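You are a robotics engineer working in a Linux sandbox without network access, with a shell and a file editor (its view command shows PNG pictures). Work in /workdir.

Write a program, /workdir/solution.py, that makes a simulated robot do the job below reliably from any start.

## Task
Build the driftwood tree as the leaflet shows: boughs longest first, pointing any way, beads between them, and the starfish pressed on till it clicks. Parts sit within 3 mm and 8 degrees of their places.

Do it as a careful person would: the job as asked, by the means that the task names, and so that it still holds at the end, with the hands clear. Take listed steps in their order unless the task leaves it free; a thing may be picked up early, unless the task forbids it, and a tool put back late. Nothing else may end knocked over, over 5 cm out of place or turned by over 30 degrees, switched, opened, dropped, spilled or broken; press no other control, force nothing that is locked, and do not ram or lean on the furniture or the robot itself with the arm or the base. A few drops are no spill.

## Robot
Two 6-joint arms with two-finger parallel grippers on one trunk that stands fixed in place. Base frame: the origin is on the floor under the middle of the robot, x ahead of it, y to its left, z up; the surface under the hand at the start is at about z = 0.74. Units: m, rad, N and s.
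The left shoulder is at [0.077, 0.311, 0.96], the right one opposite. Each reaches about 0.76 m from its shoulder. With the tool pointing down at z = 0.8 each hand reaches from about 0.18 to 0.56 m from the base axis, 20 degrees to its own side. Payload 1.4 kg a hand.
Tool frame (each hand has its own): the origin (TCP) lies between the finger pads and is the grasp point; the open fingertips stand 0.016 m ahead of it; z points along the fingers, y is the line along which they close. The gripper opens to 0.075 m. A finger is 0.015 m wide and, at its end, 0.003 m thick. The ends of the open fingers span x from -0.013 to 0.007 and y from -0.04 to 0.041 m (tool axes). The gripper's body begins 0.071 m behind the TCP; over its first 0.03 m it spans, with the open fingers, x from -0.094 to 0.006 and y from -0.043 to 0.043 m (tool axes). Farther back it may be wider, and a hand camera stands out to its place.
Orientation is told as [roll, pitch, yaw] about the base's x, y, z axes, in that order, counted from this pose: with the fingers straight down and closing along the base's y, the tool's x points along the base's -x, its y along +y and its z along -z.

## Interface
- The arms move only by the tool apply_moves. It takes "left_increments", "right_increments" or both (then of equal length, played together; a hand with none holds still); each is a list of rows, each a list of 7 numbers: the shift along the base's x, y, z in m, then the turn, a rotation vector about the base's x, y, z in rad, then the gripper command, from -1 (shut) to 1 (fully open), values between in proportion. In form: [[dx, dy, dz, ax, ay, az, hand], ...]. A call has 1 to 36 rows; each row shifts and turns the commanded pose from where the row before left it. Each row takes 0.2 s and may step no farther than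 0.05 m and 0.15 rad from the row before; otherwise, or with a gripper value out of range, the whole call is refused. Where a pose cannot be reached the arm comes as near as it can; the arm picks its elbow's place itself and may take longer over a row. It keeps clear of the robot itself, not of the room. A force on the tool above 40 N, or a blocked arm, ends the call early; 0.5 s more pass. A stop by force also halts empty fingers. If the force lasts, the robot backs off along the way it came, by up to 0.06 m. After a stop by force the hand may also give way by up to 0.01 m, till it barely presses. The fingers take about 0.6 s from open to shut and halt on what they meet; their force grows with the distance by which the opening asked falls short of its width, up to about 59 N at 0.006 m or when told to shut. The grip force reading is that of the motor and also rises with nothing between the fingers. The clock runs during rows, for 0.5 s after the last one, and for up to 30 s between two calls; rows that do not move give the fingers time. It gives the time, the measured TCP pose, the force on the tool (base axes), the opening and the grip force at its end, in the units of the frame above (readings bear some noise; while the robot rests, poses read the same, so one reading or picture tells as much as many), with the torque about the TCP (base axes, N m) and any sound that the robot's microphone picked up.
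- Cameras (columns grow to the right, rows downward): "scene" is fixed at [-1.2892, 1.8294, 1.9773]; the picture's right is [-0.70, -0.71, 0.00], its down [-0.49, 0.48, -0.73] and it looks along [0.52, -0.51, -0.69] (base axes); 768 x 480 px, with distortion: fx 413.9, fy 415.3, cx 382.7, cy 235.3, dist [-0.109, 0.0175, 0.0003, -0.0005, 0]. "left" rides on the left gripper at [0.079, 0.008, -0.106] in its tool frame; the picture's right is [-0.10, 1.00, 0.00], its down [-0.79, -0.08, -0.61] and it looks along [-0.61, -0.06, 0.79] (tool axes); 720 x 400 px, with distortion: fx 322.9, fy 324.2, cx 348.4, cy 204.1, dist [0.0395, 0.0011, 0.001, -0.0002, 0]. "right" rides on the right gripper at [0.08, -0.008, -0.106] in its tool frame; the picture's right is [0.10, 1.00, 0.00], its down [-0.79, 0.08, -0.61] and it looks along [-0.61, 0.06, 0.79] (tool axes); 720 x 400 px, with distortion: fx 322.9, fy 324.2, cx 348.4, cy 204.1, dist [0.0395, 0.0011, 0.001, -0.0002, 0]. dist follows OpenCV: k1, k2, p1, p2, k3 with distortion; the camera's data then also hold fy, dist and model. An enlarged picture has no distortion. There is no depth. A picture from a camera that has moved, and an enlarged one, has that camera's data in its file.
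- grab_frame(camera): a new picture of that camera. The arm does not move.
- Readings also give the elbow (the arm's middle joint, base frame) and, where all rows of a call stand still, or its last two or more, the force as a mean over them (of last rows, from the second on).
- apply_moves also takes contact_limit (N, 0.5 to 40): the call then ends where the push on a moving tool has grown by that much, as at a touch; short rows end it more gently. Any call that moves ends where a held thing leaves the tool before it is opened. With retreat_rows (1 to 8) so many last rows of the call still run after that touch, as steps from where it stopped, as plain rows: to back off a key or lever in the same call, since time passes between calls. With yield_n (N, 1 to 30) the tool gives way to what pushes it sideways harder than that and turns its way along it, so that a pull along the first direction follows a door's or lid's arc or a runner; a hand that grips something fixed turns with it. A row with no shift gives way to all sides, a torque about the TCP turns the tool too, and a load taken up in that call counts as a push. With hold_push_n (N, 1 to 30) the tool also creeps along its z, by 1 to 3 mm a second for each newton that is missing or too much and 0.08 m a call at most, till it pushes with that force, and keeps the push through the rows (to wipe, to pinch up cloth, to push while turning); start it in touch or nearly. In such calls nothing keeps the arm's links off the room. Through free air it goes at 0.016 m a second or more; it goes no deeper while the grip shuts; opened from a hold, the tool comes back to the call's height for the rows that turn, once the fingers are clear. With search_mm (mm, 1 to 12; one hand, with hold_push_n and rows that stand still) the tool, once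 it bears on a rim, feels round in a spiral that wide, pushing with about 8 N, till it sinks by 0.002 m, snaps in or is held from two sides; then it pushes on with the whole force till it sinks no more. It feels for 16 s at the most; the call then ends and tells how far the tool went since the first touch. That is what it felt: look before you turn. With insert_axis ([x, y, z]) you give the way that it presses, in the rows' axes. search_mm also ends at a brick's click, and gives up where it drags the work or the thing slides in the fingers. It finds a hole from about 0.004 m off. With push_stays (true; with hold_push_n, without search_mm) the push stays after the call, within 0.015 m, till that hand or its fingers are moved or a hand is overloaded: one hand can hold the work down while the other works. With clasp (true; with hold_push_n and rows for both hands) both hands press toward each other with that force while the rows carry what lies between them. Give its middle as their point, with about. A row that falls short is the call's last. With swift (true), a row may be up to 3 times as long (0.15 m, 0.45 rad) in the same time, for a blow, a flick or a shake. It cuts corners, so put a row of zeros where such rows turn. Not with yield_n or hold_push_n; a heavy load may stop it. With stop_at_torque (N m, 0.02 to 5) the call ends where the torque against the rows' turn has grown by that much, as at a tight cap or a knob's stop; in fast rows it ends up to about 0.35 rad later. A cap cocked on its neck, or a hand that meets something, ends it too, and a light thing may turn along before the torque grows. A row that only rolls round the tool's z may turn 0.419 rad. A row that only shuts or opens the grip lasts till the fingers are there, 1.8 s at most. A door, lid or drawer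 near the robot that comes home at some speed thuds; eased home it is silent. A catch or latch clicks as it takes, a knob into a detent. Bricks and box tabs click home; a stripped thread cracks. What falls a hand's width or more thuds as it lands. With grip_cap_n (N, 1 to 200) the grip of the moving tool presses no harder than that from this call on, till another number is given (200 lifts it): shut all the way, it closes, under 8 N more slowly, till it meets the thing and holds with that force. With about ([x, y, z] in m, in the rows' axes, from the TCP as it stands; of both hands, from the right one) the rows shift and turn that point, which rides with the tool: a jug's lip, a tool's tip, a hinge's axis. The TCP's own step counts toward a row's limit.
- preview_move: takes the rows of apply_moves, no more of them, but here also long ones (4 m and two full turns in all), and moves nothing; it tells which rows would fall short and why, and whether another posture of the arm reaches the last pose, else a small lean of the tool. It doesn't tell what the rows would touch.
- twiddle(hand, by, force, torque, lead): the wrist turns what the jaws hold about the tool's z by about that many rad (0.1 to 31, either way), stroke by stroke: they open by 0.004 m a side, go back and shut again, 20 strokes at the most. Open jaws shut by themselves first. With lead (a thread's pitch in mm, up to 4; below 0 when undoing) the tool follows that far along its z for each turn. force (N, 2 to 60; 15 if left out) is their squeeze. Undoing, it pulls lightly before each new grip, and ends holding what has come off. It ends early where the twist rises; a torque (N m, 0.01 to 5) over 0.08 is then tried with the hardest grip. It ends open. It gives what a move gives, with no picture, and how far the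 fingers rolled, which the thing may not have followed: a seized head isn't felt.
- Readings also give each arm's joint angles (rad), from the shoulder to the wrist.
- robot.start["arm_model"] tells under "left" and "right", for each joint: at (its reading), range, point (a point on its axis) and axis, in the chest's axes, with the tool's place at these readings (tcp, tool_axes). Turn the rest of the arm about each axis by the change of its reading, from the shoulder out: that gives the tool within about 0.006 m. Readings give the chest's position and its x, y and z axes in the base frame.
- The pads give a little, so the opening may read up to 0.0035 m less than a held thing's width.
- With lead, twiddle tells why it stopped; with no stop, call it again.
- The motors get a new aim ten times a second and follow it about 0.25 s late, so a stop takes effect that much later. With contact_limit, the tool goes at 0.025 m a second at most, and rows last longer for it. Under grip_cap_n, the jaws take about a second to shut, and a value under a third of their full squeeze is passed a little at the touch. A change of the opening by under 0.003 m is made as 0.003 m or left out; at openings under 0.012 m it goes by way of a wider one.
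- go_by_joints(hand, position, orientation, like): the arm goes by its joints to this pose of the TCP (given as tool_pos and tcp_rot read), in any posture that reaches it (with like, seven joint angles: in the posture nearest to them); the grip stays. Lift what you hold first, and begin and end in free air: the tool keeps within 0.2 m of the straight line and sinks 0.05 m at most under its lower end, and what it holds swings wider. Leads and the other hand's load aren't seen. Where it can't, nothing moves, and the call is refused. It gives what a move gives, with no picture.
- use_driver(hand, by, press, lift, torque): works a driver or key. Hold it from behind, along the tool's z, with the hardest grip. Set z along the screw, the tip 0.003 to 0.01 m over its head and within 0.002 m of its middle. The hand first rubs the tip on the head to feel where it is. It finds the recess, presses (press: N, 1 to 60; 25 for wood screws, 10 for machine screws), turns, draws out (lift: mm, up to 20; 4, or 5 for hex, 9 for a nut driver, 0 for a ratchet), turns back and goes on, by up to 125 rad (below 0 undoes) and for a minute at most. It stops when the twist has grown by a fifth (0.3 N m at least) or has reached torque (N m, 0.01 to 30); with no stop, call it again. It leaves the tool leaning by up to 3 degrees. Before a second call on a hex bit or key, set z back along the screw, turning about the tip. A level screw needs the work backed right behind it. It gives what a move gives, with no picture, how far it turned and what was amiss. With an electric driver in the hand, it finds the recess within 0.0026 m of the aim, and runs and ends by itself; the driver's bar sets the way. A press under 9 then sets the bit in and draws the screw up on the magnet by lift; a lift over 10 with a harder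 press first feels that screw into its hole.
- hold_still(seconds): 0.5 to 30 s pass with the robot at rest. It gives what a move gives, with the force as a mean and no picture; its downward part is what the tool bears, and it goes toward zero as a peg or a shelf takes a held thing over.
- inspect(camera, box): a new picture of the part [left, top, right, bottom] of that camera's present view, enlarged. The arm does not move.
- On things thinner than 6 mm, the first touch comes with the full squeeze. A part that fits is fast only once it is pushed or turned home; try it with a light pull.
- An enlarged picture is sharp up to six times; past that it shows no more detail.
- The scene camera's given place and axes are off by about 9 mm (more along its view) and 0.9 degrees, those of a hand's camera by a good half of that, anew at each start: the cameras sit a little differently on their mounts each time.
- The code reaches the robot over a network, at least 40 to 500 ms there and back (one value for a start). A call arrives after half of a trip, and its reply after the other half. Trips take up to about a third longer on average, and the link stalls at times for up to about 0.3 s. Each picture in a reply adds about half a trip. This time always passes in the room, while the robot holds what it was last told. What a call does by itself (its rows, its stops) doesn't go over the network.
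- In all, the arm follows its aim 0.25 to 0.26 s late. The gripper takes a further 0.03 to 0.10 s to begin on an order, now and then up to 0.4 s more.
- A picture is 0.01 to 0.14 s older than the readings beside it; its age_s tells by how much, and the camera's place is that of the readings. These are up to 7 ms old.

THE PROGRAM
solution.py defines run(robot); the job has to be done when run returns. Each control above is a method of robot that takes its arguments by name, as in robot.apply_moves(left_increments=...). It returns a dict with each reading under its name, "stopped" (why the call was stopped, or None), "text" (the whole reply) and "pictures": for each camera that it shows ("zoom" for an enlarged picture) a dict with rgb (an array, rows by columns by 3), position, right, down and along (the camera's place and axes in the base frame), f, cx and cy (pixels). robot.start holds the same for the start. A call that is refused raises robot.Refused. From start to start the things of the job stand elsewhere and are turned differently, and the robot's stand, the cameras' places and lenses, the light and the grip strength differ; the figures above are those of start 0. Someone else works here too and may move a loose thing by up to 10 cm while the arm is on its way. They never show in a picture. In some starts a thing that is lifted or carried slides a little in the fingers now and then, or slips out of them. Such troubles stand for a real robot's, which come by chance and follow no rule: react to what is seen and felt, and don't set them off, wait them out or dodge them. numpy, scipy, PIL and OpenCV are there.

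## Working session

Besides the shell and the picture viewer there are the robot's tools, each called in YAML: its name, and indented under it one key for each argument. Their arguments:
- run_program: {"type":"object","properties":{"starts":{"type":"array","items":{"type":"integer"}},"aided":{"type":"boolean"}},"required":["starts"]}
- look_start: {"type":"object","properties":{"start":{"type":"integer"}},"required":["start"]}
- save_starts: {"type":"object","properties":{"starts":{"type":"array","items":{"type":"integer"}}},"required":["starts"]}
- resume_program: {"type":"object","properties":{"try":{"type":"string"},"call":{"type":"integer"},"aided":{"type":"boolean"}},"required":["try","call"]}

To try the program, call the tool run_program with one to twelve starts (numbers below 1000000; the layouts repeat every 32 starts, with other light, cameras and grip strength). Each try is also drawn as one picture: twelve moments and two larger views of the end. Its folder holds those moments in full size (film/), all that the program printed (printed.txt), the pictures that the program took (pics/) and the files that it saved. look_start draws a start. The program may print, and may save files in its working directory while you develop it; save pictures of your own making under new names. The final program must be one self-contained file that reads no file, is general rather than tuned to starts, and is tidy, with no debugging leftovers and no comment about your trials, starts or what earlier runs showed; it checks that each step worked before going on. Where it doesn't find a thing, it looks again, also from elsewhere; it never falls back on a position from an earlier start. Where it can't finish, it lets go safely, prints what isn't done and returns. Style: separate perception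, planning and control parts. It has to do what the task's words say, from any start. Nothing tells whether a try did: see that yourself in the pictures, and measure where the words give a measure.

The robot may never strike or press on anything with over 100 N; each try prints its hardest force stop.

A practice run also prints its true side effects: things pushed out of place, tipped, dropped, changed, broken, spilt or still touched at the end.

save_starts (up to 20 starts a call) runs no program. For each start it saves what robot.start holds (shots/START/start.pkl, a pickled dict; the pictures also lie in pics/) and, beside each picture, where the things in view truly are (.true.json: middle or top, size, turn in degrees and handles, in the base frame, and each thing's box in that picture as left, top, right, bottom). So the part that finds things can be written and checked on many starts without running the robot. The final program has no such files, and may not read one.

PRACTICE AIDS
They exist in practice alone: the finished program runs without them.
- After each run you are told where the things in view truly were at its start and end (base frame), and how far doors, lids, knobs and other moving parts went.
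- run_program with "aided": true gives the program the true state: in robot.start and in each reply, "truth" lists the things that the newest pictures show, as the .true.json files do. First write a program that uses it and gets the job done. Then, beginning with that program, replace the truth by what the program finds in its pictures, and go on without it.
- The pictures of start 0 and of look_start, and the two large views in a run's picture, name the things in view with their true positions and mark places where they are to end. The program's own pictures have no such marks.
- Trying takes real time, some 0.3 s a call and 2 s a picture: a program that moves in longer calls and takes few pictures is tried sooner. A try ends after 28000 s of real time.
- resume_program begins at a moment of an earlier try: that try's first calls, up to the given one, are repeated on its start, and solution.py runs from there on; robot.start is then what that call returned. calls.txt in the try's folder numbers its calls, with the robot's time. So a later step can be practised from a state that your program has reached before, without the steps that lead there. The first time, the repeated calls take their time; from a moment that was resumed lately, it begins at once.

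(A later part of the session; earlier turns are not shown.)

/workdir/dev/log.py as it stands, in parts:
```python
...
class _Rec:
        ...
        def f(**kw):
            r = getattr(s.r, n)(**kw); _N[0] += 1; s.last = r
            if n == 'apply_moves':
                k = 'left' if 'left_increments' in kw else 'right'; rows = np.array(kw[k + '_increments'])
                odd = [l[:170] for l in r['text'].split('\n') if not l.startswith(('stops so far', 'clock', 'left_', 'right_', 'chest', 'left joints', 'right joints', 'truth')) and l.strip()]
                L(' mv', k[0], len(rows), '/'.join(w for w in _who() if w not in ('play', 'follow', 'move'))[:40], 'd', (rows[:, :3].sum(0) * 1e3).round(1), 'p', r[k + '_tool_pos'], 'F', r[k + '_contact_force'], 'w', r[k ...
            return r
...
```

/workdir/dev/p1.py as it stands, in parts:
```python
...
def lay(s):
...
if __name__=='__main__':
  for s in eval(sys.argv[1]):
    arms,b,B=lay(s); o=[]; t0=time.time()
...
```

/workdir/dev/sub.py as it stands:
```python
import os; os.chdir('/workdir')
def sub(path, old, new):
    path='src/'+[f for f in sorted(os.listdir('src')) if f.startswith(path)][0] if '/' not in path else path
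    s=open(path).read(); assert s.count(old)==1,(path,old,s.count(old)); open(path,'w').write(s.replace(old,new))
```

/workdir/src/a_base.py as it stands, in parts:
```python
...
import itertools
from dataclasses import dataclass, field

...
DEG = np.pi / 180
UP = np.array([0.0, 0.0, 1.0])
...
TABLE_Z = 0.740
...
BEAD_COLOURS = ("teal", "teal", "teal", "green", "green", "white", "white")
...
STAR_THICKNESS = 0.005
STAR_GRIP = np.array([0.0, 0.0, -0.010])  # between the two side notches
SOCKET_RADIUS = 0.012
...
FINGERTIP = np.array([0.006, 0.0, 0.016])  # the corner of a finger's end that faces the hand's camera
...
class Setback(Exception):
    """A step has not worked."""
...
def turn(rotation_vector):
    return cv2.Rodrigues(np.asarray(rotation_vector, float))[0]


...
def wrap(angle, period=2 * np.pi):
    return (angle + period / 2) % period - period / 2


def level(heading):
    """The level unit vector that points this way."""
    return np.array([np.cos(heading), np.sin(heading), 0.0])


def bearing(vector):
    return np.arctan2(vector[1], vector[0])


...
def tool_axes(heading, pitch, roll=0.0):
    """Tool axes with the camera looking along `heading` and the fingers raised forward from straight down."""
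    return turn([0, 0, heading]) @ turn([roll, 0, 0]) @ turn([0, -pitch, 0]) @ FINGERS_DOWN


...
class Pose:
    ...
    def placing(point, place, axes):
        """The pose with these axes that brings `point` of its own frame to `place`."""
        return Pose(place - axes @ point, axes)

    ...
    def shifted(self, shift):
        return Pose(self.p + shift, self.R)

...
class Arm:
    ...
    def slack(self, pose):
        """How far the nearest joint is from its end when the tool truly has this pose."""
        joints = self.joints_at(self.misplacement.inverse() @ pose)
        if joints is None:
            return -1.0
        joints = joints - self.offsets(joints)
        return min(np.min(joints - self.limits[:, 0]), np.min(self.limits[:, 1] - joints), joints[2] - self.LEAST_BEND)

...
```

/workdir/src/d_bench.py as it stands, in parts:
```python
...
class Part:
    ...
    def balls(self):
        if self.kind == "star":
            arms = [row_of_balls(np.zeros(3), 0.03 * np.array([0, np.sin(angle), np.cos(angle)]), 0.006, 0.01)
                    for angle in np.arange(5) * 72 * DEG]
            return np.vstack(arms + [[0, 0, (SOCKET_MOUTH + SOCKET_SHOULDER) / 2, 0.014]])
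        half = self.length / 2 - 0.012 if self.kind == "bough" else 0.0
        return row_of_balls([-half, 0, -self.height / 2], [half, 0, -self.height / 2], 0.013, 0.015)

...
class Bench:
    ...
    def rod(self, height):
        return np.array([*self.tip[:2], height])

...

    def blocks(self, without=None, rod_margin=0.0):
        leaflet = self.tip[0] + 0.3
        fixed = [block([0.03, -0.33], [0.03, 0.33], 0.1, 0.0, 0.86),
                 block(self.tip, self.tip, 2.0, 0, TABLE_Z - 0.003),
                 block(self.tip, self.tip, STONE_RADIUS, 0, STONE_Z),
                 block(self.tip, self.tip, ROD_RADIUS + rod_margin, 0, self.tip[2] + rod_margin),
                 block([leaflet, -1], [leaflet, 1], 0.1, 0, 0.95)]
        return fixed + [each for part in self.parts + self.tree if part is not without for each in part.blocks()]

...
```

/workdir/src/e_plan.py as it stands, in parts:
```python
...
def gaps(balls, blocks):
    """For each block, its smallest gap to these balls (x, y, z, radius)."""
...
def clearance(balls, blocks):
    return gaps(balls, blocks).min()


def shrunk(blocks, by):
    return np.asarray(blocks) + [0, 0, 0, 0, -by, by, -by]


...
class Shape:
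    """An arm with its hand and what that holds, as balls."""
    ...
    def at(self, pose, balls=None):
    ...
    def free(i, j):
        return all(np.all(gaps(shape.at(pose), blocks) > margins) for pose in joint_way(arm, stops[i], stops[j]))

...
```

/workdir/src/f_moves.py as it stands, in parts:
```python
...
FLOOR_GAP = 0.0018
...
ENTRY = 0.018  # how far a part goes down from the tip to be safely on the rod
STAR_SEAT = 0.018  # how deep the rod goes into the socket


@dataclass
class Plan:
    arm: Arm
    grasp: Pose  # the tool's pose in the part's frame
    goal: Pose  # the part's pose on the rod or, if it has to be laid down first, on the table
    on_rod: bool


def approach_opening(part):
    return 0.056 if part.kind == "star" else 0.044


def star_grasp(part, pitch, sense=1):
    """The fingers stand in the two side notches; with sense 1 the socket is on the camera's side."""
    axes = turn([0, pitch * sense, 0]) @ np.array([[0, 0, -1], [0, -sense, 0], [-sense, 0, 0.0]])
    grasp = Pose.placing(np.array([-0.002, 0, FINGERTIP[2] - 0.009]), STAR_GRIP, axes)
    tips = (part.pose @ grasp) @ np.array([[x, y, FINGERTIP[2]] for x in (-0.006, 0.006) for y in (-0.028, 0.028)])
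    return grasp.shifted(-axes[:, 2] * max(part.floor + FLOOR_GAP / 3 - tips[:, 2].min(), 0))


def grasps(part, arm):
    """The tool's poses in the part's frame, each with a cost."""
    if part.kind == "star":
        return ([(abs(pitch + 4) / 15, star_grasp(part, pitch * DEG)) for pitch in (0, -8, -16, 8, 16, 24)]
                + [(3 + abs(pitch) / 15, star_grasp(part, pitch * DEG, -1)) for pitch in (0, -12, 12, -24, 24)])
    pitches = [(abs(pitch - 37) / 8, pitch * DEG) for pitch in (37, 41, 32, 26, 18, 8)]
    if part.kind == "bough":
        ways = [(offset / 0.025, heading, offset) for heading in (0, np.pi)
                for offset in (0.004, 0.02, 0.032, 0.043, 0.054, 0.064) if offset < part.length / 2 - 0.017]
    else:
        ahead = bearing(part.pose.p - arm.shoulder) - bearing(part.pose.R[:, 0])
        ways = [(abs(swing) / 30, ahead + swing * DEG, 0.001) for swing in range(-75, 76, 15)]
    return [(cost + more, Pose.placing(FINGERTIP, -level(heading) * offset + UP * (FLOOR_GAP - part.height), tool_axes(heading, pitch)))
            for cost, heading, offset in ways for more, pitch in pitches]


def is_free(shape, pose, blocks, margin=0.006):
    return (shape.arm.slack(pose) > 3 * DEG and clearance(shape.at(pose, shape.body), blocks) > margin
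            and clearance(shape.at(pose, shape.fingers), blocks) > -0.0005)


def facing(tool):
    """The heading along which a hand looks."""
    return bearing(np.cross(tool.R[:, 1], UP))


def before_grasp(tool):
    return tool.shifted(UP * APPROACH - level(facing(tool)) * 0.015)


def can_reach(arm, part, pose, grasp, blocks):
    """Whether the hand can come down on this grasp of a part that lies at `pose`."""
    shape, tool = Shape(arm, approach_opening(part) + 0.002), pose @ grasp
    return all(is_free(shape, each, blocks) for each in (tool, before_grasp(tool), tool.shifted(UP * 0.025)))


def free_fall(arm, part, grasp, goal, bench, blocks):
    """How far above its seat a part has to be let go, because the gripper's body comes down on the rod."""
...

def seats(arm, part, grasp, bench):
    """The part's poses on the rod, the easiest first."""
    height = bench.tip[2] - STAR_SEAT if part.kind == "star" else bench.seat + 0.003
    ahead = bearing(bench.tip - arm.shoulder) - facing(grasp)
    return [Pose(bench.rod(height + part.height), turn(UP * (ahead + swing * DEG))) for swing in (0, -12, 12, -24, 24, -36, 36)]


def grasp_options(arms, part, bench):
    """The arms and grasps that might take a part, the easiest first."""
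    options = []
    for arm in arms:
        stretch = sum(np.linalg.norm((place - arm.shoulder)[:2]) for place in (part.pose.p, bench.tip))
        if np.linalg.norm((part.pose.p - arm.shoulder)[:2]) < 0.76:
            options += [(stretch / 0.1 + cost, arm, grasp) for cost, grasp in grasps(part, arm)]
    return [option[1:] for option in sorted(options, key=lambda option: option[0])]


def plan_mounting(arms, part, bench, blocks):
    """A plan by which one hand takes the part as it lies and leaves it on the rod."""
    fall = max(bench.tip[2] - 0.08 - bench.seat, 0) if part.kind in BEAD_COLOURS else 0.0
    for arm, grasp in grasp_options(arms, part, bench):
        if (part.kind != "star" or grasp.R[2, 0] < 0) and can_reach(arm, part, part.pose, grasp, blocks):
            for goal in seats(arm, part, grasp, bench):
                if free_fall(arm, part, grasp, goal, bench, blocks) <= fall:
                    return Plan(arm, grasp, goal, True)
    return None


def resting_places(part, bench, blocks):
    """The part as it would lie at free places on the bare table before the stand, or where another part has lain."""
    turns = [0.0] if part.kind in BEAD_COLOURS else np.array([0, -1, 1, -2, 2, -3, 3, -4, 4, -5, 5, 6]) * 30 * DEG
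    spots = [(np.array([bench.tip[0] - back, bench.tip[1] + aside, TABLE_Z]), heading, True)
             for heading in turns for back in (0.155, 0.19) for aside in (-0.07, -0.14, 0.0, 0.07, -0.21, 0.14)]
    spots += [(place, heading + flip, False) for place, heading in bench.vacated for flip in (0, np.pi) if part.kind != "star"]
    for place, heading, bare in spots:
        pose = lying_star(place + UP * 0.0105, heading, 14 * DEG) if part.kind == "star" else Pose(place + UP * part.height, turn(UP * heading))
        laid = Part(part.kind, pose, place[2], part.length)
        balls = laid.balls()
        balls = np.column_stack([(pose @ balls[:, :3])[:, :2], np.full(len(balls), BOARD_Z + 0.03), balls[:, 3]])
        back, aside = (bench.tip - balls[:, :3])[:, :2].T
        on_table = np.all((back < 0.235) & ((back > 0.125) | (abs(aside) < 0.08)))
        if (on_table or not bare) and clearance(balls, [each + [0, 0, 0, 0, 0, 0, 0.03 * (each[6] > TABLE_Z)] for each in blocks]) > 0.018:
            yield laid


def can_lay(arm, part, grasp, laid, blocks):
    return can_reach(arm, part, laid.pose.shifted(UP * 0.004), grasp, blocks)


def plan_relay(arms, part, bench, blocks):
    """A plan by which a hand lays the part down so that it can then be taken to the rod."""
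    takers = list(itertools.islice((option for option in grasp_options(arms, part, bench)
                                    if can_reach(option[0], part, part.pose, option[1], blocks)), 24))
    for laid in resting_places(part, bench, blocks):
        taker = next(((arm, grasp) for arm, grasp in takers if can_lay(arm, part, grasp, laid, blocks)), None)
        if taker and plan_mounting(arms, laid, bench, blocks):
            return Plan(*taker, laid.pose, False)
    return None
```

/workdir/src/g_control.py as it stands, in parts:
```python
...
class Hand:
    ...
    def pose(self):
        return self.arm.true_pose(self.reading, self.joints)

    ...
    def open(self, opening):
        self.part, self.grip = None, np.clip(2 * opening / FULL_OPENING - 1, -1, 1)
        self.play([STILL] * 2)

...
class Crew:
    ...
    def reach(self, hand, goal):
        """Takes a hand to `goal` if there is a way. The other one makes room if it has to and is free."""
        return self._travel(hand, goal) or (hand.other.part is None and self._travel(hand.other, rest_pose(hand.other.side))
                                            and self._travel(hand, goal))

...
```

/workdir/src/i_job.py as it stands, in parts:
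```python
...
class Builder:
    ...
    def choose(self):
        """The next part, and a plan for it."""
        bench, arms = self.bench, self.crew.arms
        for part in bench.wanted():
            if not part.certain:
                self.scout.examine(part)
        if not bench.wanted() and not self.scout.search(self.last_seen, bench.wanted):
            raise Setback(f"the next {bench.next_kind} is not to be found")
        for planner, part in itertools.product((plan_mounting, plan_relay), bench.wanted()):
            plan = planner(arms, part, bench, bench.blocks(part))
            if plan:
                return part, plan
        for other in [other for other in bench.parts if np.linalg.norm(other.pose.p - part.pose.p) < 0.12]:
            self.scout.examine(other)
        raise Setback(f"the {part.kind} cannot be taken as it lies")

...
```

View /workdir/pics/a.png

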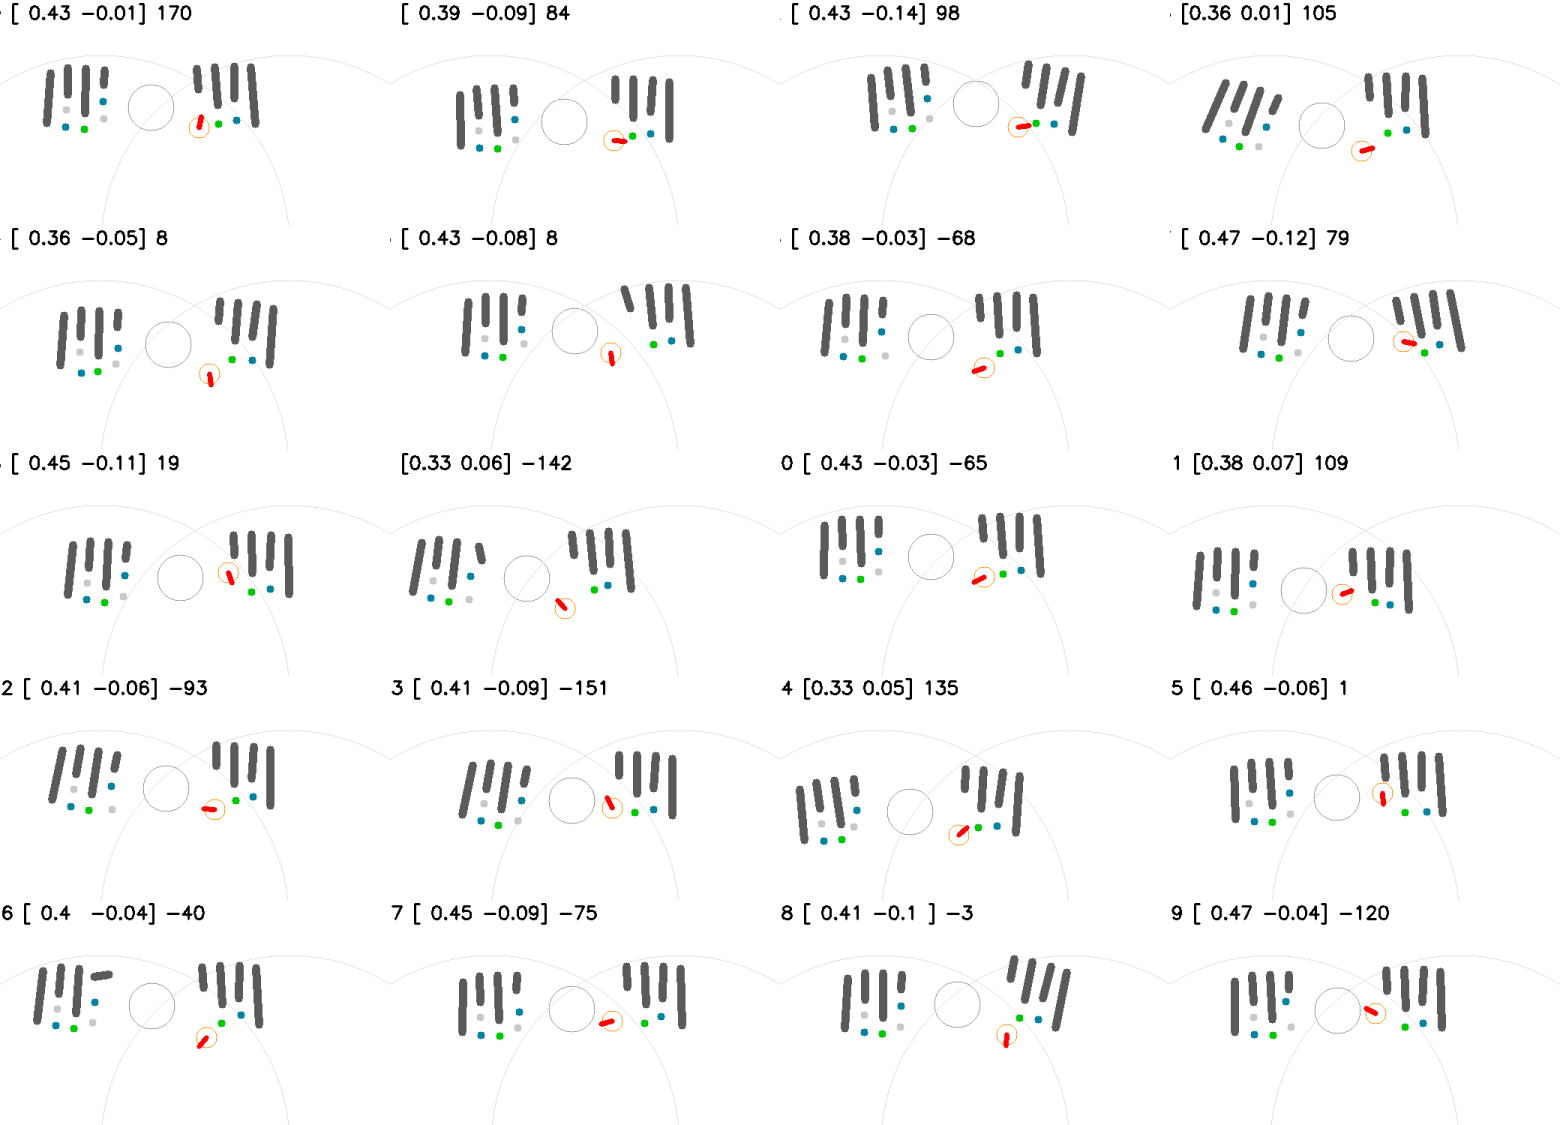

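```bash
cd /workdir; cat > dev/t30.py <<'E'
exec(open('/workdir/dev/p1.py').read().split("if __name__")[0])
for s,n in ((11,15),(19,15),(16,14)):
    arms,b,B=lay(s)
    for i in range(16):
        C=[B[i//2]] if i%2==0 else [p for p in b.parts if p.kind==(BEAD_COLOURS+('star',))[i//2]]
        if i==n: part=C[0]; break
        for part in sorted(C,key=lambda p:-p.pose.p[1]):
            pl=plan_mounting(arms,part,b,b.blocks(part))
            if pl: break
        b.parts.remove(part); part.pose=pl.goal; b.tree.append(part)
    blocks=b.blocks(part); print(s,part.pose.p,part.floor,[round(bearing(p.pose.R[:,0])/DEG) for p in b.tree if p.kind=='bough'])
    for arm in arms:
        for cost,g in grasps(part,arm):
            sh=Shape(arm,approach_opening(part)+.002); t=part.pose@g; T=(t,before_grasp(t),t.shifted(UP*.025))
            gb=np.min([gaps(sh.at(q,sh.body),blocks) for q in T],0); gf=np.min([gaps(sh.at(q,sh.fingers),blocks) for q in T],0)
            sl=min(arm.slack(q) for q in T)/DEG
            if sl>-20: print('  ',arm.side[0],'hd %4.0f th %3.0f'%(facing(t)/DEG,np.arcsin(t.R[:,2]@level(facing(t)))/DEG),'slack %3.0f body %3.0f(%d) fing %4.1f(%d)'%(sl,gb.min()*1e3,gb.argmin(),gf.min()*1e3,gf.argmin()))
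E
python3 dev/t30.py
```

```text
11 [0.378 0.073 0.756] 0.74 [-18, -18, -18, -18, -18, -18, -18, -18]
   l hd  105 th -24 slack -14 body -37(15) fing  1.1(2)
   l hd  105 th -32 slack -15 body -48(15) fing -6.5(2)
   l hd  105 th -40 slack -16 body -42(13) fing -14.8(2)
   l hd  105 th -16 slack -15 body -21(15) fing  6.2(2)
   l hd  105 th  -8 slack -16 body -15(9) fing  9.1(1)
   l hd  105 th  -0 slack -17 body  -4(11) fing  9.4(1)
   l hd  -75 th  24 slack  53 body -31(9) fing  7.5(1)
   l hd  -75 th  12 slack  39 body -24(15) fing  8.3(1)
   l hd  -75 th  36 slack  55 body -29(7) fing  7.2(1)
   l hd  -75 th   0 slack  25 body -15(17) fing  9.4(1)
   l hd  -75 th  48 slack  45 body -44(19) fing  7.2(1)
   r hd  -75 th   0 slack  -1 body  -7(17) fing  9.4(1)
19 [ 0.474 -0.035  0.757] 0.748 [42, -27, -27, 42, 42, -27, 42, -27]
   l hd -119 th   3 slack  39 body -24(15) fing  6.8(11)
   l hd -119 th  -5 slack  35 body -19(19) fing 10.5(1)
   l hd -119 th -13 slack  29 body -10(19) fing 10.4(1)
   l hd -119 th  11 slack  36 body -24(15) fing -0.6(11)
   l hd -119 th  19 slack  34 body -26(17) fing -8.7(13)
   l hd -119 th  27 slack  31 body -33(17) fing -11.4(11)
   l hd   61 th  -3 slack  23 body -36(17) fing -9.5(13)
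   l hd   61 th -15 slack  27 body -42(16) fing -17.0(11)
   l hd   61 th   9 slack  18 body -23(13) fing -10.7(11)
   l hd   61 th -27 slack  31 body -44(19) fing -17.8(11)
   l hd   61 th  21 slack  13 body -15(11) fing -1.9(11)
   r hd   61 th  -3 slack   2 body -36(17) fing -9.5(13)
   r hd   61 th   9 slack  36 body -23(13) fing -10.7(11)
   r hd   61 th  21 slack  57 body -15(11) fing -1.9(11)Traceback (most recent call last):
  File "/workdir/dev/t30.py", line 10, in <module>
    b.parts.remove(part); part.pose=pl.goal; b.tree.append(part)
                                    ^^^^^^^
AttributeError: 'NoneType' object has no attribute 'goal'
```

```bash
cd /workdir; python3 - <<'E'
exec(open('/workdir/dev/sub.py').read())
sub('f_','''def star_grasp(part, pitch, sense=1):
    """The fingers stand in the two side notches; with sense 1 the socket is on the camera's side."""
    axes = turn([0, pitch * sense, 0]) @ np.array([[0, 0, -1], [0, -sense, 0], [-sense, 0, 0.0]])
    grasp = Pose.placing(np.array([-0.002, 0, FINGERTIP[2] - 0.009]), STAR_GRIP, axes)
''','''def star_grasp(part, pitch, sense=1, notch=0):
    """The fingers stand in the two side notches, or so many notches on; with sense 1 the socket is on the camera's side."""
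    spin = turn([notch * 72 * DEG, 0, 0])
    axes = spin @ turn([0, pitch * sense, 0]) @ np.array([[0, 0, -1], [0, -sense, 0], [-sense, 0, 0.0]])
    grasp = Pose.placing(np.array([-0.002, 0, FINGERTIP[2] - 0.009]), spin @ STAR_GRIP, axes)
''')
sub('f_','''                + [(3 + abs(pitch) / 15, star_grasp(part, pitch * DEG, -1)) for pitch in (0, -12, 12, -24, 24)])''',
'''                + [(cost + abs(pitch) / 15, star_grasp(part, pitch * DEG, sense, notch)) for pitch in (0, -12, 12, -24, 24)
                   for cost, sense, notch in ((3, -1, 0), (5, 1, 2), (5, 1, -2), (5, -1, 2), (5, -1, -2))])''')
sub('f_','grasp.R[2, 0] < 0)','grasp.R[2, 0] < -0.9)')
s=open('dev/t30.py').read().replace("((11,15),(19,15),(16,14))","eval(sys.argv[1])").replace("        b.parts.remove(part); part.pose=pl.goal","        if not pl: print('relay',i); pl=plan_relay(arms,part,b,b.blocks(part)); part.pose=pl.goal; part.floor=TABLE_Z; pl=plan_mounting(arms,part,b,b.blocks(part))\n        b.parts.remove(part); part.pose=pl.goal")
open('dev/t30.py','w').write(s)
E
python3 dev/p1.py "[0,2,3,11,19]";  python3 dev/t30.py "[(16,14)]"
```

```text
0 [0.49 0.14] L37 L37 L37 (r [-0.16 -0.07] 0 0s) L90 False 5s
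2 [ 0.51 -0.  ] R32 L37 L37 (r [-0.16 -0.14] 0 0s) R90 False 6s
3 [0.44 0.14] L37 L37 L37 (r [-0.16 -0.07] 0 0s) L90 False 6s
11 [0.39 0.19] L37 L37 L37 -- True 8s
19 [0.48 0.09] R41 L37 L37 (l [-0.19  0.14] 0 0s) L90 False 5s
relay 8
16 [0.595 0.297 0.762] 0.748 [45, -20, -20, -20, -20, -20, -20]
```

```bash
cd /workdir; cat > dev/t31.py <<'E'
exec(open('/workdir/dev/p1.py').read().split("if __name__")[0])
arms,b,B=lay(16); arm=arms[0]; print(bearing(B[-1].pose.R[:,0])/DEG)
for x in (.56,.595,.63):
  p=np.array([x,.297,.75]); print(x)
  for roll in (0,12):
    for pitch in (18,37,45):
      print('  roll',roll,'pitch',pitch,[int(arm.slack(Pose.placing(FINGERTIP,p,tool_axes(h*DEG,pitch*DEG,-np.sign(h)*roll*DEG)))/DEG) for h in (-90,-75,-60,-45,-30,0,30,45,60,75,90)])
E
python3 dev/t31.py; python3 dev/t30.py "[(11,15)]" | awk '$7>0'
```

```text
98.0
0.56
  roll 0 pitch 18 [21, 26, 31, 34, 37, 38, 36, 34, 31, 26, 21]
  roll 0 pitch 37 [14, 34, 48, 58, 65, 70, 64, 57, 47, 33, 13]
  roll 0 pitch 45 [7, 34, 45, 53, 63, 61, 62, 52, 45, 33, 6]
  roll 12 pitch 18 [27, 43, 52, 51, 48, 38, 48, 51, 52, 42, 26]
  roll 12 pitch 37 [17, 37, 55, 68, 68, 70, 68, 67, 55, 36, 16]
  roll 12 pitch 45 [12, 34, 50, 60, 60, 61, 60, 60, 50, 33, 11]
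0.595
  roll 0 pitch 18 [-57, 0, 8, 13, 17, 20, 17, 13, 7, -1, -57]
  roll 0 pitch 37 [-57, 13, 32, 45, 52, 58, 52, 44, 32, 12, -57]
  roll 0 pitch 45 [-57, 15, 39, 53, 62, 69, 62, 52, 38, 14, -57]
  roll 12 pitch 18 [27, 36, 37, 36, 32, 20, 33, 36, 37, 36, 26]
  roll 12 pitch 37 [18, 38, 53, 59, 62, 58, 62, 59, 52, 37, 17]
  roll 12 pitch 45 [13, 35, 50, 61, 70, 69, 70, 60, 50, 34, 12]
0.63
  roll 0 pitch 18 [-57, -57, -57, -57, -57, -57, -57, -57, -57, -57, -57]
  roll 0 pitch 37 [-57, -57, 11, 28, 38, 45, 38, 28, 10, -57, -57]
  roll 0 pitch 45 [-57, -57, 21, 39, 50, 57, 49, 39, 20, -57, -57]
  roll 12 pitch 18 [11, 16, 18, 16, 10, -57, 11, 16, 18, 16, 11]
  roll 12 pitch 37 [-2, 25, 38, 46, 49, 45, 49, 45, 38, 24, -4]
  roll 12 pitch 45 [-57, 25, 43, 54, 59, 57, 58, 53, 43, 25, -57]
   l hd  -75 th  24 slack  53 body -31(9) fing  7.5(1)
   l hd -108 th  25 slack  38 body -25(11) fing  3.7(1)
   l hd  -40 th  15 slack  53 body  -7(17) fing -2.7(2)
   l hd   72 th -25 slack  26 body -44(19) fing -10.9(2)
   l hd  -75 th  12 slack  39 body -24(15) fing  8.3(1)
   l hd -108 th  13 slack  43 body -25(17) fing  3.7(1)
   l hd  -40 th   3 slack  35 body  -8(11) fing -0.3(2)
   l hd   72 th -37 slack  31 body -47(15) fing -16.6(2)
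   l hd  -75 th  36 slack  55 body -29(7) fing  7.2(1)
   l hd -108 th  37 slack  32 body -30(19) fing  3.3(1)
   l hd  -40 th  27 slack  53 body -21(17) fing -5.8(2)
   l hd   72 th -13 slack  21 body -29(15) fing -2.7(2)
   l hd  -75 th   0 slack  25 body -15(17) fing  9.4(1)
   l hd -108 th   1 slack  49 body -27(17) fing  3.5(1)
   l hd  -40 th  -9 slack  16 body  -8(17) fing  2.3(1)
   l hd   72 th -49 slack  36 body -44(7) fing -30.2(2)
   l hd  -75 th  48 slack  45 body -44(19) fing  7.2(1)
   l hd -108 th  49 slack  25 body -45(16) fing  1.1(2)
   l hd  -40 th  39 slack  38 body -31(15) fing -7.8(2)
   l hd   72 th  -1 slack  15 body  -1(11) fing  3.5(1)
```

```bash
cd /workdir; python3 - <<'E'
exec(open('/workdir/dev/sub.py').read())
s=open('src/f_moves.py').read()
a=s.index('def grasps(part, arm):'); b=s.index('def is_free(')
s=s[:a]+'''def edge_grasp(part, heading, offset, pitch, roll=0.0):
    """The fingertips stand on both sides of a bead or a bough, `offset` short of its hole."""
    height = FLOOR_GAP + abs(np.sin(roll)) * (approach_opening(part) - 0.008) / 2
    return Pose.placing(FINGERTIP, -level(heading) * offset + UP * (height - part.height), tool_axes(heading, pitch, roll))


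def square_grasps(part, arm):
    """The tool's poses in the part's frame with which it can be put on the rod, each with a cost."""
    if part.kind == "star":
        return [(abs(pitch + 4) / 15, star_grasp(part, pitch * DEG)) for pitch in (0, -8, -16, 8, 16, 24)]
    if part.kind == "bough":
        ways = [(offset / 0.025, heading, offset) for heading in (0, np.pi)
                for offset in (0.004, 0.02, 0.032, 0.043, 0.054, 0.064) if offset < part.length / 2 - 0.017]
    else:
        ahead = bearing(part.pose.p - arm.shoulder) - bearing(part.pose.R[:, 0])
        ways = [(abs(swing) / 30, ahead + swing * DEG, 0.001) for swing in range(-75, 76, 15)]
    return [(cost + abs(pitch - 37) / 8, edge_grasp(part, heading, offset, pitch * DEG))
            for cost, heading, offset in ways for pitch in (37, 41, 32, 26, 18, 8)]


def all_grasps(part, arm):
    """Those, and the ones that only serve to lay the part down elsewhere."""
    if part.kind == "star":
        more = [(cost + abs(pitch) / 15, star_grasp(part, pitch * DEG, sense, notch)) for pitch in (0, -12, 12, -24, 24)
                for cost, sense, notch in ((3, -1, 0), (5, 1, 2), (5, 1, -2), (5, -1, 2), (5, -1, -2))]
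    elif part.kind == "bough":
        more = [(8, edge_grasp(part, heading, 0.004, pitch * DEG, roll * DEG))
                for pitch in (32, 18) for heading in (0, np.pi) for roll in (12, -12)]
    else:
        more = []
    return square_grasps(part, arm) + more


'''+s[b:]
a=s.index('def seats('); b=s.index('def resting_places(')
s=s[:a]+'''def grasp_options(arms, part, bench, grasps):
    """The arms and grasps that might take a part, the easiest first."""
    options = []
    for arm in arms:
        stretch = sum(np.linalg.norm((place - arm.shoulder)[:2]) for place in (part.pose.p, bench.tip))
        if np.linalg.norm((part.pose.p - arm.shoulder)[:2]) < 0.76:
            options += [(stretch / 0.1 + cost, arm, grasp) for cost, grasp in grasps(part, arm)]
    return [option[1:] for option in sorted(options, key=lambda option: option[0])]


def rooms_at_star(arms, bench):
    """For each way to take the starfish that the tree still leaves free, the room that the hand needs, as balls."""
    blocks = bench.blocks(without=bench.parts)
    return [np.vstack([Shape(arm).at(tool) for tool in (star.pose @ grasp, before_grasp(star.pose @ grasp))])
            for star in bench.parts if star.kind == "star" for arm, grasp in grasp_options(arms, star, bench, all_grasps)
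            if can_reach(arm, star, star.pose, grasp, blocks)]


def seats(arm, part, grasp, bench, rooms):
    """The part's poses on the rod, the easiest first of those that leave one of these rooms free."""
    height = bench.tip[2] - STAR_SEAT if part.kind == "star" else bench.seat + 0.003
    ahead = bearing(bench.tip - arm.shoulder) - facing(grasp)
    poses = [Pose(bench.rod(height + part.height), turn(UP * (ahead + swing * DEG))) for swing in (0, -12, 12, -24, 24, -36, 36)]
    return sorted(poses, key=lambda pose: -min(max((clearance(room, replace(part, pose=pose).blocks()) for room in rooms), default=0), 0.015))


def plan_mounting(arms, part, bench, blocks):
    """A plan by which one hand takes the part as it lies and leaves it on the rod."""
    fall = max(bench.tip[2] - 0.08 - bench.seat, 0) if part.kind in BEAD_COLOURS else 0.0
    rooms = rooms_at_star(arms, bench) if part.kind == "bough" else []
    for arm, grasp in grasp_options(arms, part, bench, square_grasps):
        if can_reach(arm, part, part.pose, grasp, blocks):
            for goal in seats(arm, part, grasp, bench, rooms):
                if free_fall(arm, part, grasp, goal, bench, blocks) <= fall:
                    return Plan(arm, grasp, goal, True)
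    return None


'''+s[b:]
s=s.replace('grasp_options(arms, part, bench)\n','grasp_options(arms, part, bench, all_grasps)\n')
s+='''

def plan_press(arms, star, blocks):
    """An arm, and the pose of its tool in which the fingers lie on the shoulders of the starfish on the rod."""
    for arm in sorted(arms, key=lambda arm: abs(wrap(bearing(star.pose.R[:, 0]) - bearing(star.pose.p - arm.shoulder), np.pi))):
        ahead = bearing(star.pose.p - arm.shoulder)
        heading = ahead + np.clip(wrap(bearing(star.pose.R[:, 0]) - ahead, np.pi), -36 * DEG, 36 * DEG)
        tool = Pose.placing(np.array([FINGERTIP[0], 0, -0.015]), star.pose.p + UP * STAR_SHOULDER, tool_axes(heading, 90 * DEG))
        if all(is_free(Shape(arm, STRADDLE), pose, blocks) for pose in (tool, before_press(tool))):
            return arm, tool
    raise Setback("no hand can reach the starfish to press it")


def before_press(tool):
    return tool.shifted(UP * 0.012 - tool.R[:, 2] * 0.07)
'''
s=s.replace('''STAR_SEAT = 0.018  # how deep the rod goes into the socket
''','''STAR_SEAT = 0.015  # how deep the rod goes into the socket before it is pressed
STRADDLE = 0.026  # the opening with which the fingers pass on both sides of the starfish's top arm
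''')
open('src/f_moves.py','w').write(s)
sub('a_','import dataclass, field','import dataclass, field, replace')
sub('a_','STAR_GRIP =','STAR_SHOULDER = 0.012  # the height of the side arms\' upper edges\nSTAR_GRIP =')
sub('d_','def blocks(self, without=None, rod_margin=0.0)','def blocks(self, without=(), rod_margin=0.0)')
sub('d_','if part is not without for','if part not in without for')
s=open('src/i_job.py').read().replace('bench.blocks(part)','bench.blocks([part])'); open('src/i_job.py','w').write(s)
for f in ('dev/p1.py','dev/t30.py'):
    s=open(f).read().replace('b.blocks(part)','b.blocks([part])').replace('grasps(part,arm)','all_grasps(part,arm)').replace('*o[12:]','*o'); open(f,'w').write(s)
E
(python3 dev/p1.py "range(0,10)" > /tmp/a.txt &  python3 dev/p1.py "range(10,20)" > /tmp/b.txt; wait); cat /tmp/a.txt /tmp/b.txt
```

```text
0 [0.49 0.14] R41 L37 L37 L37 L37 L37 L37 L37 R41 L37 L37 L37 L37 L37 L37 (r [-0.16 -0.07] 0 0s) L90 False 7s
1 [0.45 0.06] R37 L37 L37 L37 L37 R37 R37 L37 R41 L37 L37 L37 R32 L37 L37 R98 False 8s
2 [ 0.51 -0.  ] R37 L37 L37 L37 L37 R37 R37 L37 R41 R37 L37 L37 R32 L37 L37 (r [-0.16 -0.14] 0 0s) R90 False 6s
3 [0.44 0.14] R37 L37 L37 L37 L37 L37 L37 L37 R41 L37 L37 L37 L37 L37 L37 (r [-0.16 -0.07] 0 0s) L90 False 6s
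4 [0.46 0.08] R37 L37 L37 L37 L37 R37 R37 L37 R41 R37 L37 L37 R37 L37 L37 R90 False 7s
5 [0.5  0.03] R37 L37 L37 L37 L37 R37 R37 L37 R41 R37 L37 L37 R37 L37 L37 R90 False 6s
6 [0.48 0.14] R41 L37 L37 L37 L37 L37 L37 L37 R41 L37 L37 L37 L37 L37 L37 L90 False 7s
7 [0.47 0.04] R37 L37 L37 L37 L37 R37 R37 L37 R41 R37 L37 L37 R37 L37 L37 R98 False 7s
8 [0.43 0.05] R37 L37 L37 L37 L37 R37 R37 L37 R41 R37 L37 L37 R37 L37 L37 R90 False 8s
9 [0.43 0.19] L37 L37 L37 L37 L37 L37 L37 L37 L41 L37 L37 L37 L37 L37 L37 L90 False 8s
10 [0.5  0.14] R41 L37 L37 L37 L37 L37 L37 L37 (r [-0.16  0.  ] 0 0s) L41 L37 L37 L37 L37 L37 L37 R90 False 7s
11 [0.39 0.19] L37 L37 L37 L37 L37 L37 L37 L37 L41 L37 L37 L37 L37 L37 L37 -- True 8s
12 [0.48 0.09] R37 L37 L37 L37 L37 R41 R37 L37 R41 R41 L37 L37 R41 L37 L37 L98 False 6s
13 [0.44 0.04] R37 L37 L37 L37 L37 R37 R37 L37 R41 R37 L37 L37 R37 L37 L37 L90 False 8s
14 [0.4  0.21] L37 L37 L37 L37 L37 L37 L37 L37 L41 L37 L37 L37 L32 L37 L37 R90 False 9s
15 [0.45 0.09] R37 L37 L37 L37 L37 R37 R37 L37 R41 R37 L37 L37 L37 L37 L37 R98 False 7s
16 [0.5  0.14] R41 L37 L37 L37 L37 L37 L37 L37 (r [-0.16  0.  ] 0 1s) L41 L37 L37 L37 L41 L37 (l [-0.16 -0.07] 0 0s) L37 L90 False 8s
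17 [0.49 0.04] R37 L37 L37 L37 L37 R37 R37 L37 R41 R37 L37 L37 R37 L37 L37 R90 False 7s
18 [0.5  0.06] R37 L37 L37 L37 L37 R41 R37 L37 R41 R41 L37 L37 R41 L37 L37 R90 False 6s
19 [0.48 0.09] R37 L37 L37 L37 L37 R41 R37 L37 R41 R41 L37 L37 R41 L37 L37 (l [-0.19  0.14] 0 0s) L90 False 6s
```

```bash
cd /workdir; python3 dev/t30.py "[(11,15)]" | awk 'NR==1 || $7>0 && $9+0>-8'; cat >> dev/t30.py <<'E'
    print('rooms',len(rooms_at_star(arms,b)))
    takers=[o for o in grasp_options(arms,part,b,all_grasps) if can_reach(o[0],part,part.pose,o[1],blocks)]
    for l in resting_places(part,b,blocks): print((l.pose.p-b.tip)[:2].round(2),round(bearing(l.pose.R[:,2])/DEG),[can_lay(a,part,g,l,blocks) for a,g in takers],bool(plan_mounting(arms,l,b,blocks)))
E
python3 dev/t30.py "[(11,15)]" | sed -n '/rooms/,$p' | head -40
```

```text
11 [0.378 0.073 0.756] 0.74 [-18, -18, -18, -30, -18, -18, -18, -18]
   l hd  -40 th  15 slack  53 body  -7(17) fing -2.7(2)
rooms 0
[-0.16 -0.07] 0 [] True
[-0.16 -0.14] 0 [] True
[-0.16  0.  ] 0 [] False
[-0.16  0.07] 0 [] False
[-0.16 -0.21] 0 [] True
[-0.16  0.14] 0 [] True
[-0.19 -0.07] 0 [] True
[-0.19 -0.14] 0 [] True
[-0.19  0.  ] 0 [] False
[-0.19  0.07] 0 [] False
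[-0.19 -0.21] 0 [] True
[-0.19  0.14] 0 [] True
[-0.16 -0.07] -30 [] True
[-0.16 -0.14] -30 [] True
[-0.16  0.  ] -30 [] False
[-0.16  0.07] -30 [] False
[-0.16 -0.21] -30 [] True
[-0.16  0.14] -30 [] True
[-0.19 -0.07] -30 [] True
[-0.19 -0.14] -30 [] True
[-0.19  0.  ] -30 [] False
[-0.19  0.07] -30 [] True
[-0.19 -0.21] -30 [] True
[-0.19  0.14] -30 [] True
[-0.16 -0.07] 30 [] True
[-0.16 -0.14] 30 [] True
[-0.16  0.  ] 30 [] False
[-0.16  0.07] 30 [] True
[-0.16 -0.21] 30 [] True
[-0.16  0.14] 30 [] True
[-0.19 -0.07] 30 [] True
[-0.19 -0.14] 30 [] True
[-0.19  0.  ] 30 [] False
[-0.19  0.07] 30 [] True
[-0.19 -0.21] 30 [] True
[-0.19  0.14] 30 [] True
[-0.16 -0.07] -60 [] True
[-0.16 -0.14] -60 [] True
[-0.16  0.  ] -60 [] True
```

```bash
cd /workdir; python3 - <<'E'
exec(open('/workdir/dev/sub.py').read())
s=open('src/f_moves.py').read()
a=s.index('def rooms_at_star('); b=s.index('def resting_places(')
s=s[:a]+'''def takers(arms, part, bench, blocks, grasps=all_grasps):
    return ((arm, grasp) for arm, grasp in grasp_options(arms, part, bench, grasps) if can_reach(arm, part, part.pose, grasp, blocks))


def seats(arm, part, grasp, bench):
    """The part's poses on the rod, the easiest first."""
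    height = bench.tip[2] - STAR_SEAT if part.kind == "star" else bench.seat + 0.003
    ahead = bearing(bench.tip - arm.shoulder) - facing(grasp)
    return [Pose(bench.rod(height + part.height), turn(UP * (ahead + swing * DEG))) for swing in (0, -12, 12, -24, 24, -36, 36)]


def plan_mounting(arms, part, bench, blocks):
    """A plan by which one hand takes the part as it lies and leaves it on the rod."""
    fall = max(bench.tip[2] - 0.08 - bench.seat, 0) if part.kind in BEAD_COLOURS else 0.0
    for arm, grasp in takers(arms, part, bench, blocks, square_grasps):
        for goal in seats(arm, part, grasp, bench):
            if free_fall(arm, part, grasp, goal, bench, blocks) <= fall:
                return Plan(part, arm, grasp, goal, True)
    return None


'''+s[b:]
a=s.index('def plan_relay('); b=s.index('def plan_press(')
s=s[:a]+'''def plan_relay(arms, part, bench, blocks, planned=()):
    """A plan by which a hand lays the part down so that it can then be taken to the rod, also past the `planned` blocks."""
    options = list(itertools.islice(takers(arms, part, bench, blocks), 24))
    for laid in resting_places(part, bench, blocks) if options else ():
        taker = next(((arm, grasp) for arm, grasp in options if can_lay(arm, part, grasp, laid, blocks)), None)
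        if taker and plan_mounting(arms, laid, bench, blocks + list(planned)):
            return Plan(part, *taker, laid.pose, False)
    return None


def plan_star_rescue(arms, bench, plan):
    """A plan that takes the starfish aside if the given one, for a bough, would put it out of reach."""
    bough = replace(plan.part, pose=plan.goal).blocks()
    for star in (part for part in bench.parts if part.kind == "star"):
        if not any(takers(arms, star, bench, bench.blocks(without=bench.parts) + list(shrunk(bough, -0.005)))):
            return plan_relay(arms, star, bench, bench.blocks([star]), shrunk(bough, -0.015))
    return None


def plan_clearing(arms, part, bench):
    """A plan that takes aside another part, which keeps the hands from this one."""
    others = sorted((other for other in bench.parts if other is not part), key=lambda other: np.linalg.norm(other.pose.p - part.pose.p))
    for count, other in enumerate(others[:4], 1):
        if any(takers(arms, part, bench, bench.blocks([part, *others[:count]]))):
            return plan_relay(arms, other, bench, bench.blocks([other]))
    return None


def plan_next(arms, bench):
    """What to do next so as to get the next part on the rod; None if there is no way."""
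    wanted = bench.wanted()
    for planner, part in itertools.product((plan_mounting, plan_relay), wanted):
        plan = planner(arms, part, bench, bench.blocks([part]))
        if plan:
            return plan.on_rod and part.kind == "bough" and plan_star_rescue(arms, bench, plan) or plan
    return next(filter(None, (plan_clearing(arms, part, bench) for part in wanted)), None)


'''+s[b:]
s=s.replace('''class Plan:
    arm: Arm''','''class Plan:
    part: Part
    arm: Arm''')
open('src/f_moves.py','w').write(s)
s=open('dev/p1.py').read(); s=s[:s.index("if __name__")]+'''def sim(arms,b,B):
    o=[]; b.wanted=lambda: [B[len(b.tree)//2]] if len(b.tree)%2==0 else [p for p in b.parts if p.kind==b.next_kind]
    while len(b.tree)<16 and len(o)<24:
        pl=plan_next(arms,b)
        if not pl: return o+['--',b.next_kind]
        part=pl.part
        if part.kind=='bough': b.vacated.append((part.pose.p-UP*part.height,bearing(part.pose.R[:,0])))
        part.pose=pl.goal
        if pl.on_rod: b.parts.remove(part); b.tree.append(part); o.append(pl.arm.side[0].upper())
        else: part.floor=TABLE_Z if part.kind=='star' else pl.goal.p[2]-part.height; o.append('(%s %s %s %.0f)'%(part.kind,pl.arm.side[0],(pl.goal.p-b.tip)[:2].round(2),bearing(pl.goal.R[:,2 if part.kind=='star' else 0])/DEG))
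    return o+['' if len(b.tree)==16 else 'LOOP']
if __name__=='__main__':
  for s in eval(sys.argv[1]):
    arms,b,B=lay(s); t0=time.time(); o=sim(arms,b,B)
    print(s,b.tip[:2].round(2),''.join(o),'%.0fs'%(time.time()-t0))
'''
open('dev/p1.py','w').write(s)
E
(python3 dev/p1.py "range(0,10)" > /tmp/a.txt &  python3 dev/p1.py "range(10,20)" > /tmp/b.txt; wait); cat /tmp/a.txt /tmp/b.txt
```

```text
0 [0.49 0.14] RLLLLLLLRLLLLLL(star r [-0.16 -0.07] 0)L 5s
1 [0.45 0.06] RLLRLLRLRLLLRLLR 7s
2 [ 0.51 -0.  ] RLLRLLRRRLLLRLL(star r [-0.16 -0.14] 0)R 6s
3 [0.44 0.14] RLLLLLLLRLLLLLL(star r [-0.16 -0.07] 0)L 6s
4 [0.46 0.08] RLLRLLRRRLLLRLLR 6s
5 [0.5  0.03] RLLRLLRRRLLLRLLR 5s
6 [0.48 0.14] RLLLLLLLRLLLLLLL 5s
7 [0.47 0.04] RLLRLLRRRLLLRLLR 7s
8 [0.43 0.05] RLLRLLRRRLLLRLLR 7s
9 [0.43 0.19] LLLLLLLLLLLLLLLL 6s
10 [0.5  0.14] RLLLLLLL(bough r [-0.16  0.  ] 0)LLLLLLLR 5s
11 [0.39 0.19] LLLLLL(star l [-0.16 -0.14] 0)LLLLLLLLLL 10s
12 [0.48 0.09] RLLRLLRRRLLLRLLL 5s
13 [0.44 0.04] RLLRLLRRRLLLRLLL 7s
14 [0.4  0.21] LLLLLLLLLLLLLLLR 8s
15 [0.45 0.09] RLLRLLRRRLLLLLLR 6s
16 [0.5  0.14] RLLLLLLL(bough r [-0.16  0.  ] 0)LLLLLL(bough l [-0.16 -0.07] 0)LL 6s
17 [0.49 0.04] RLLRLLRRRLLLRLLR 6s
18 [0.5  0.06] RLLRLLRRRLLLRLLR 5s
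19 [0.48 0.09] RLLRLLRRRLLLRLL(star l [-0.19  0.14] 0)L 5s
```

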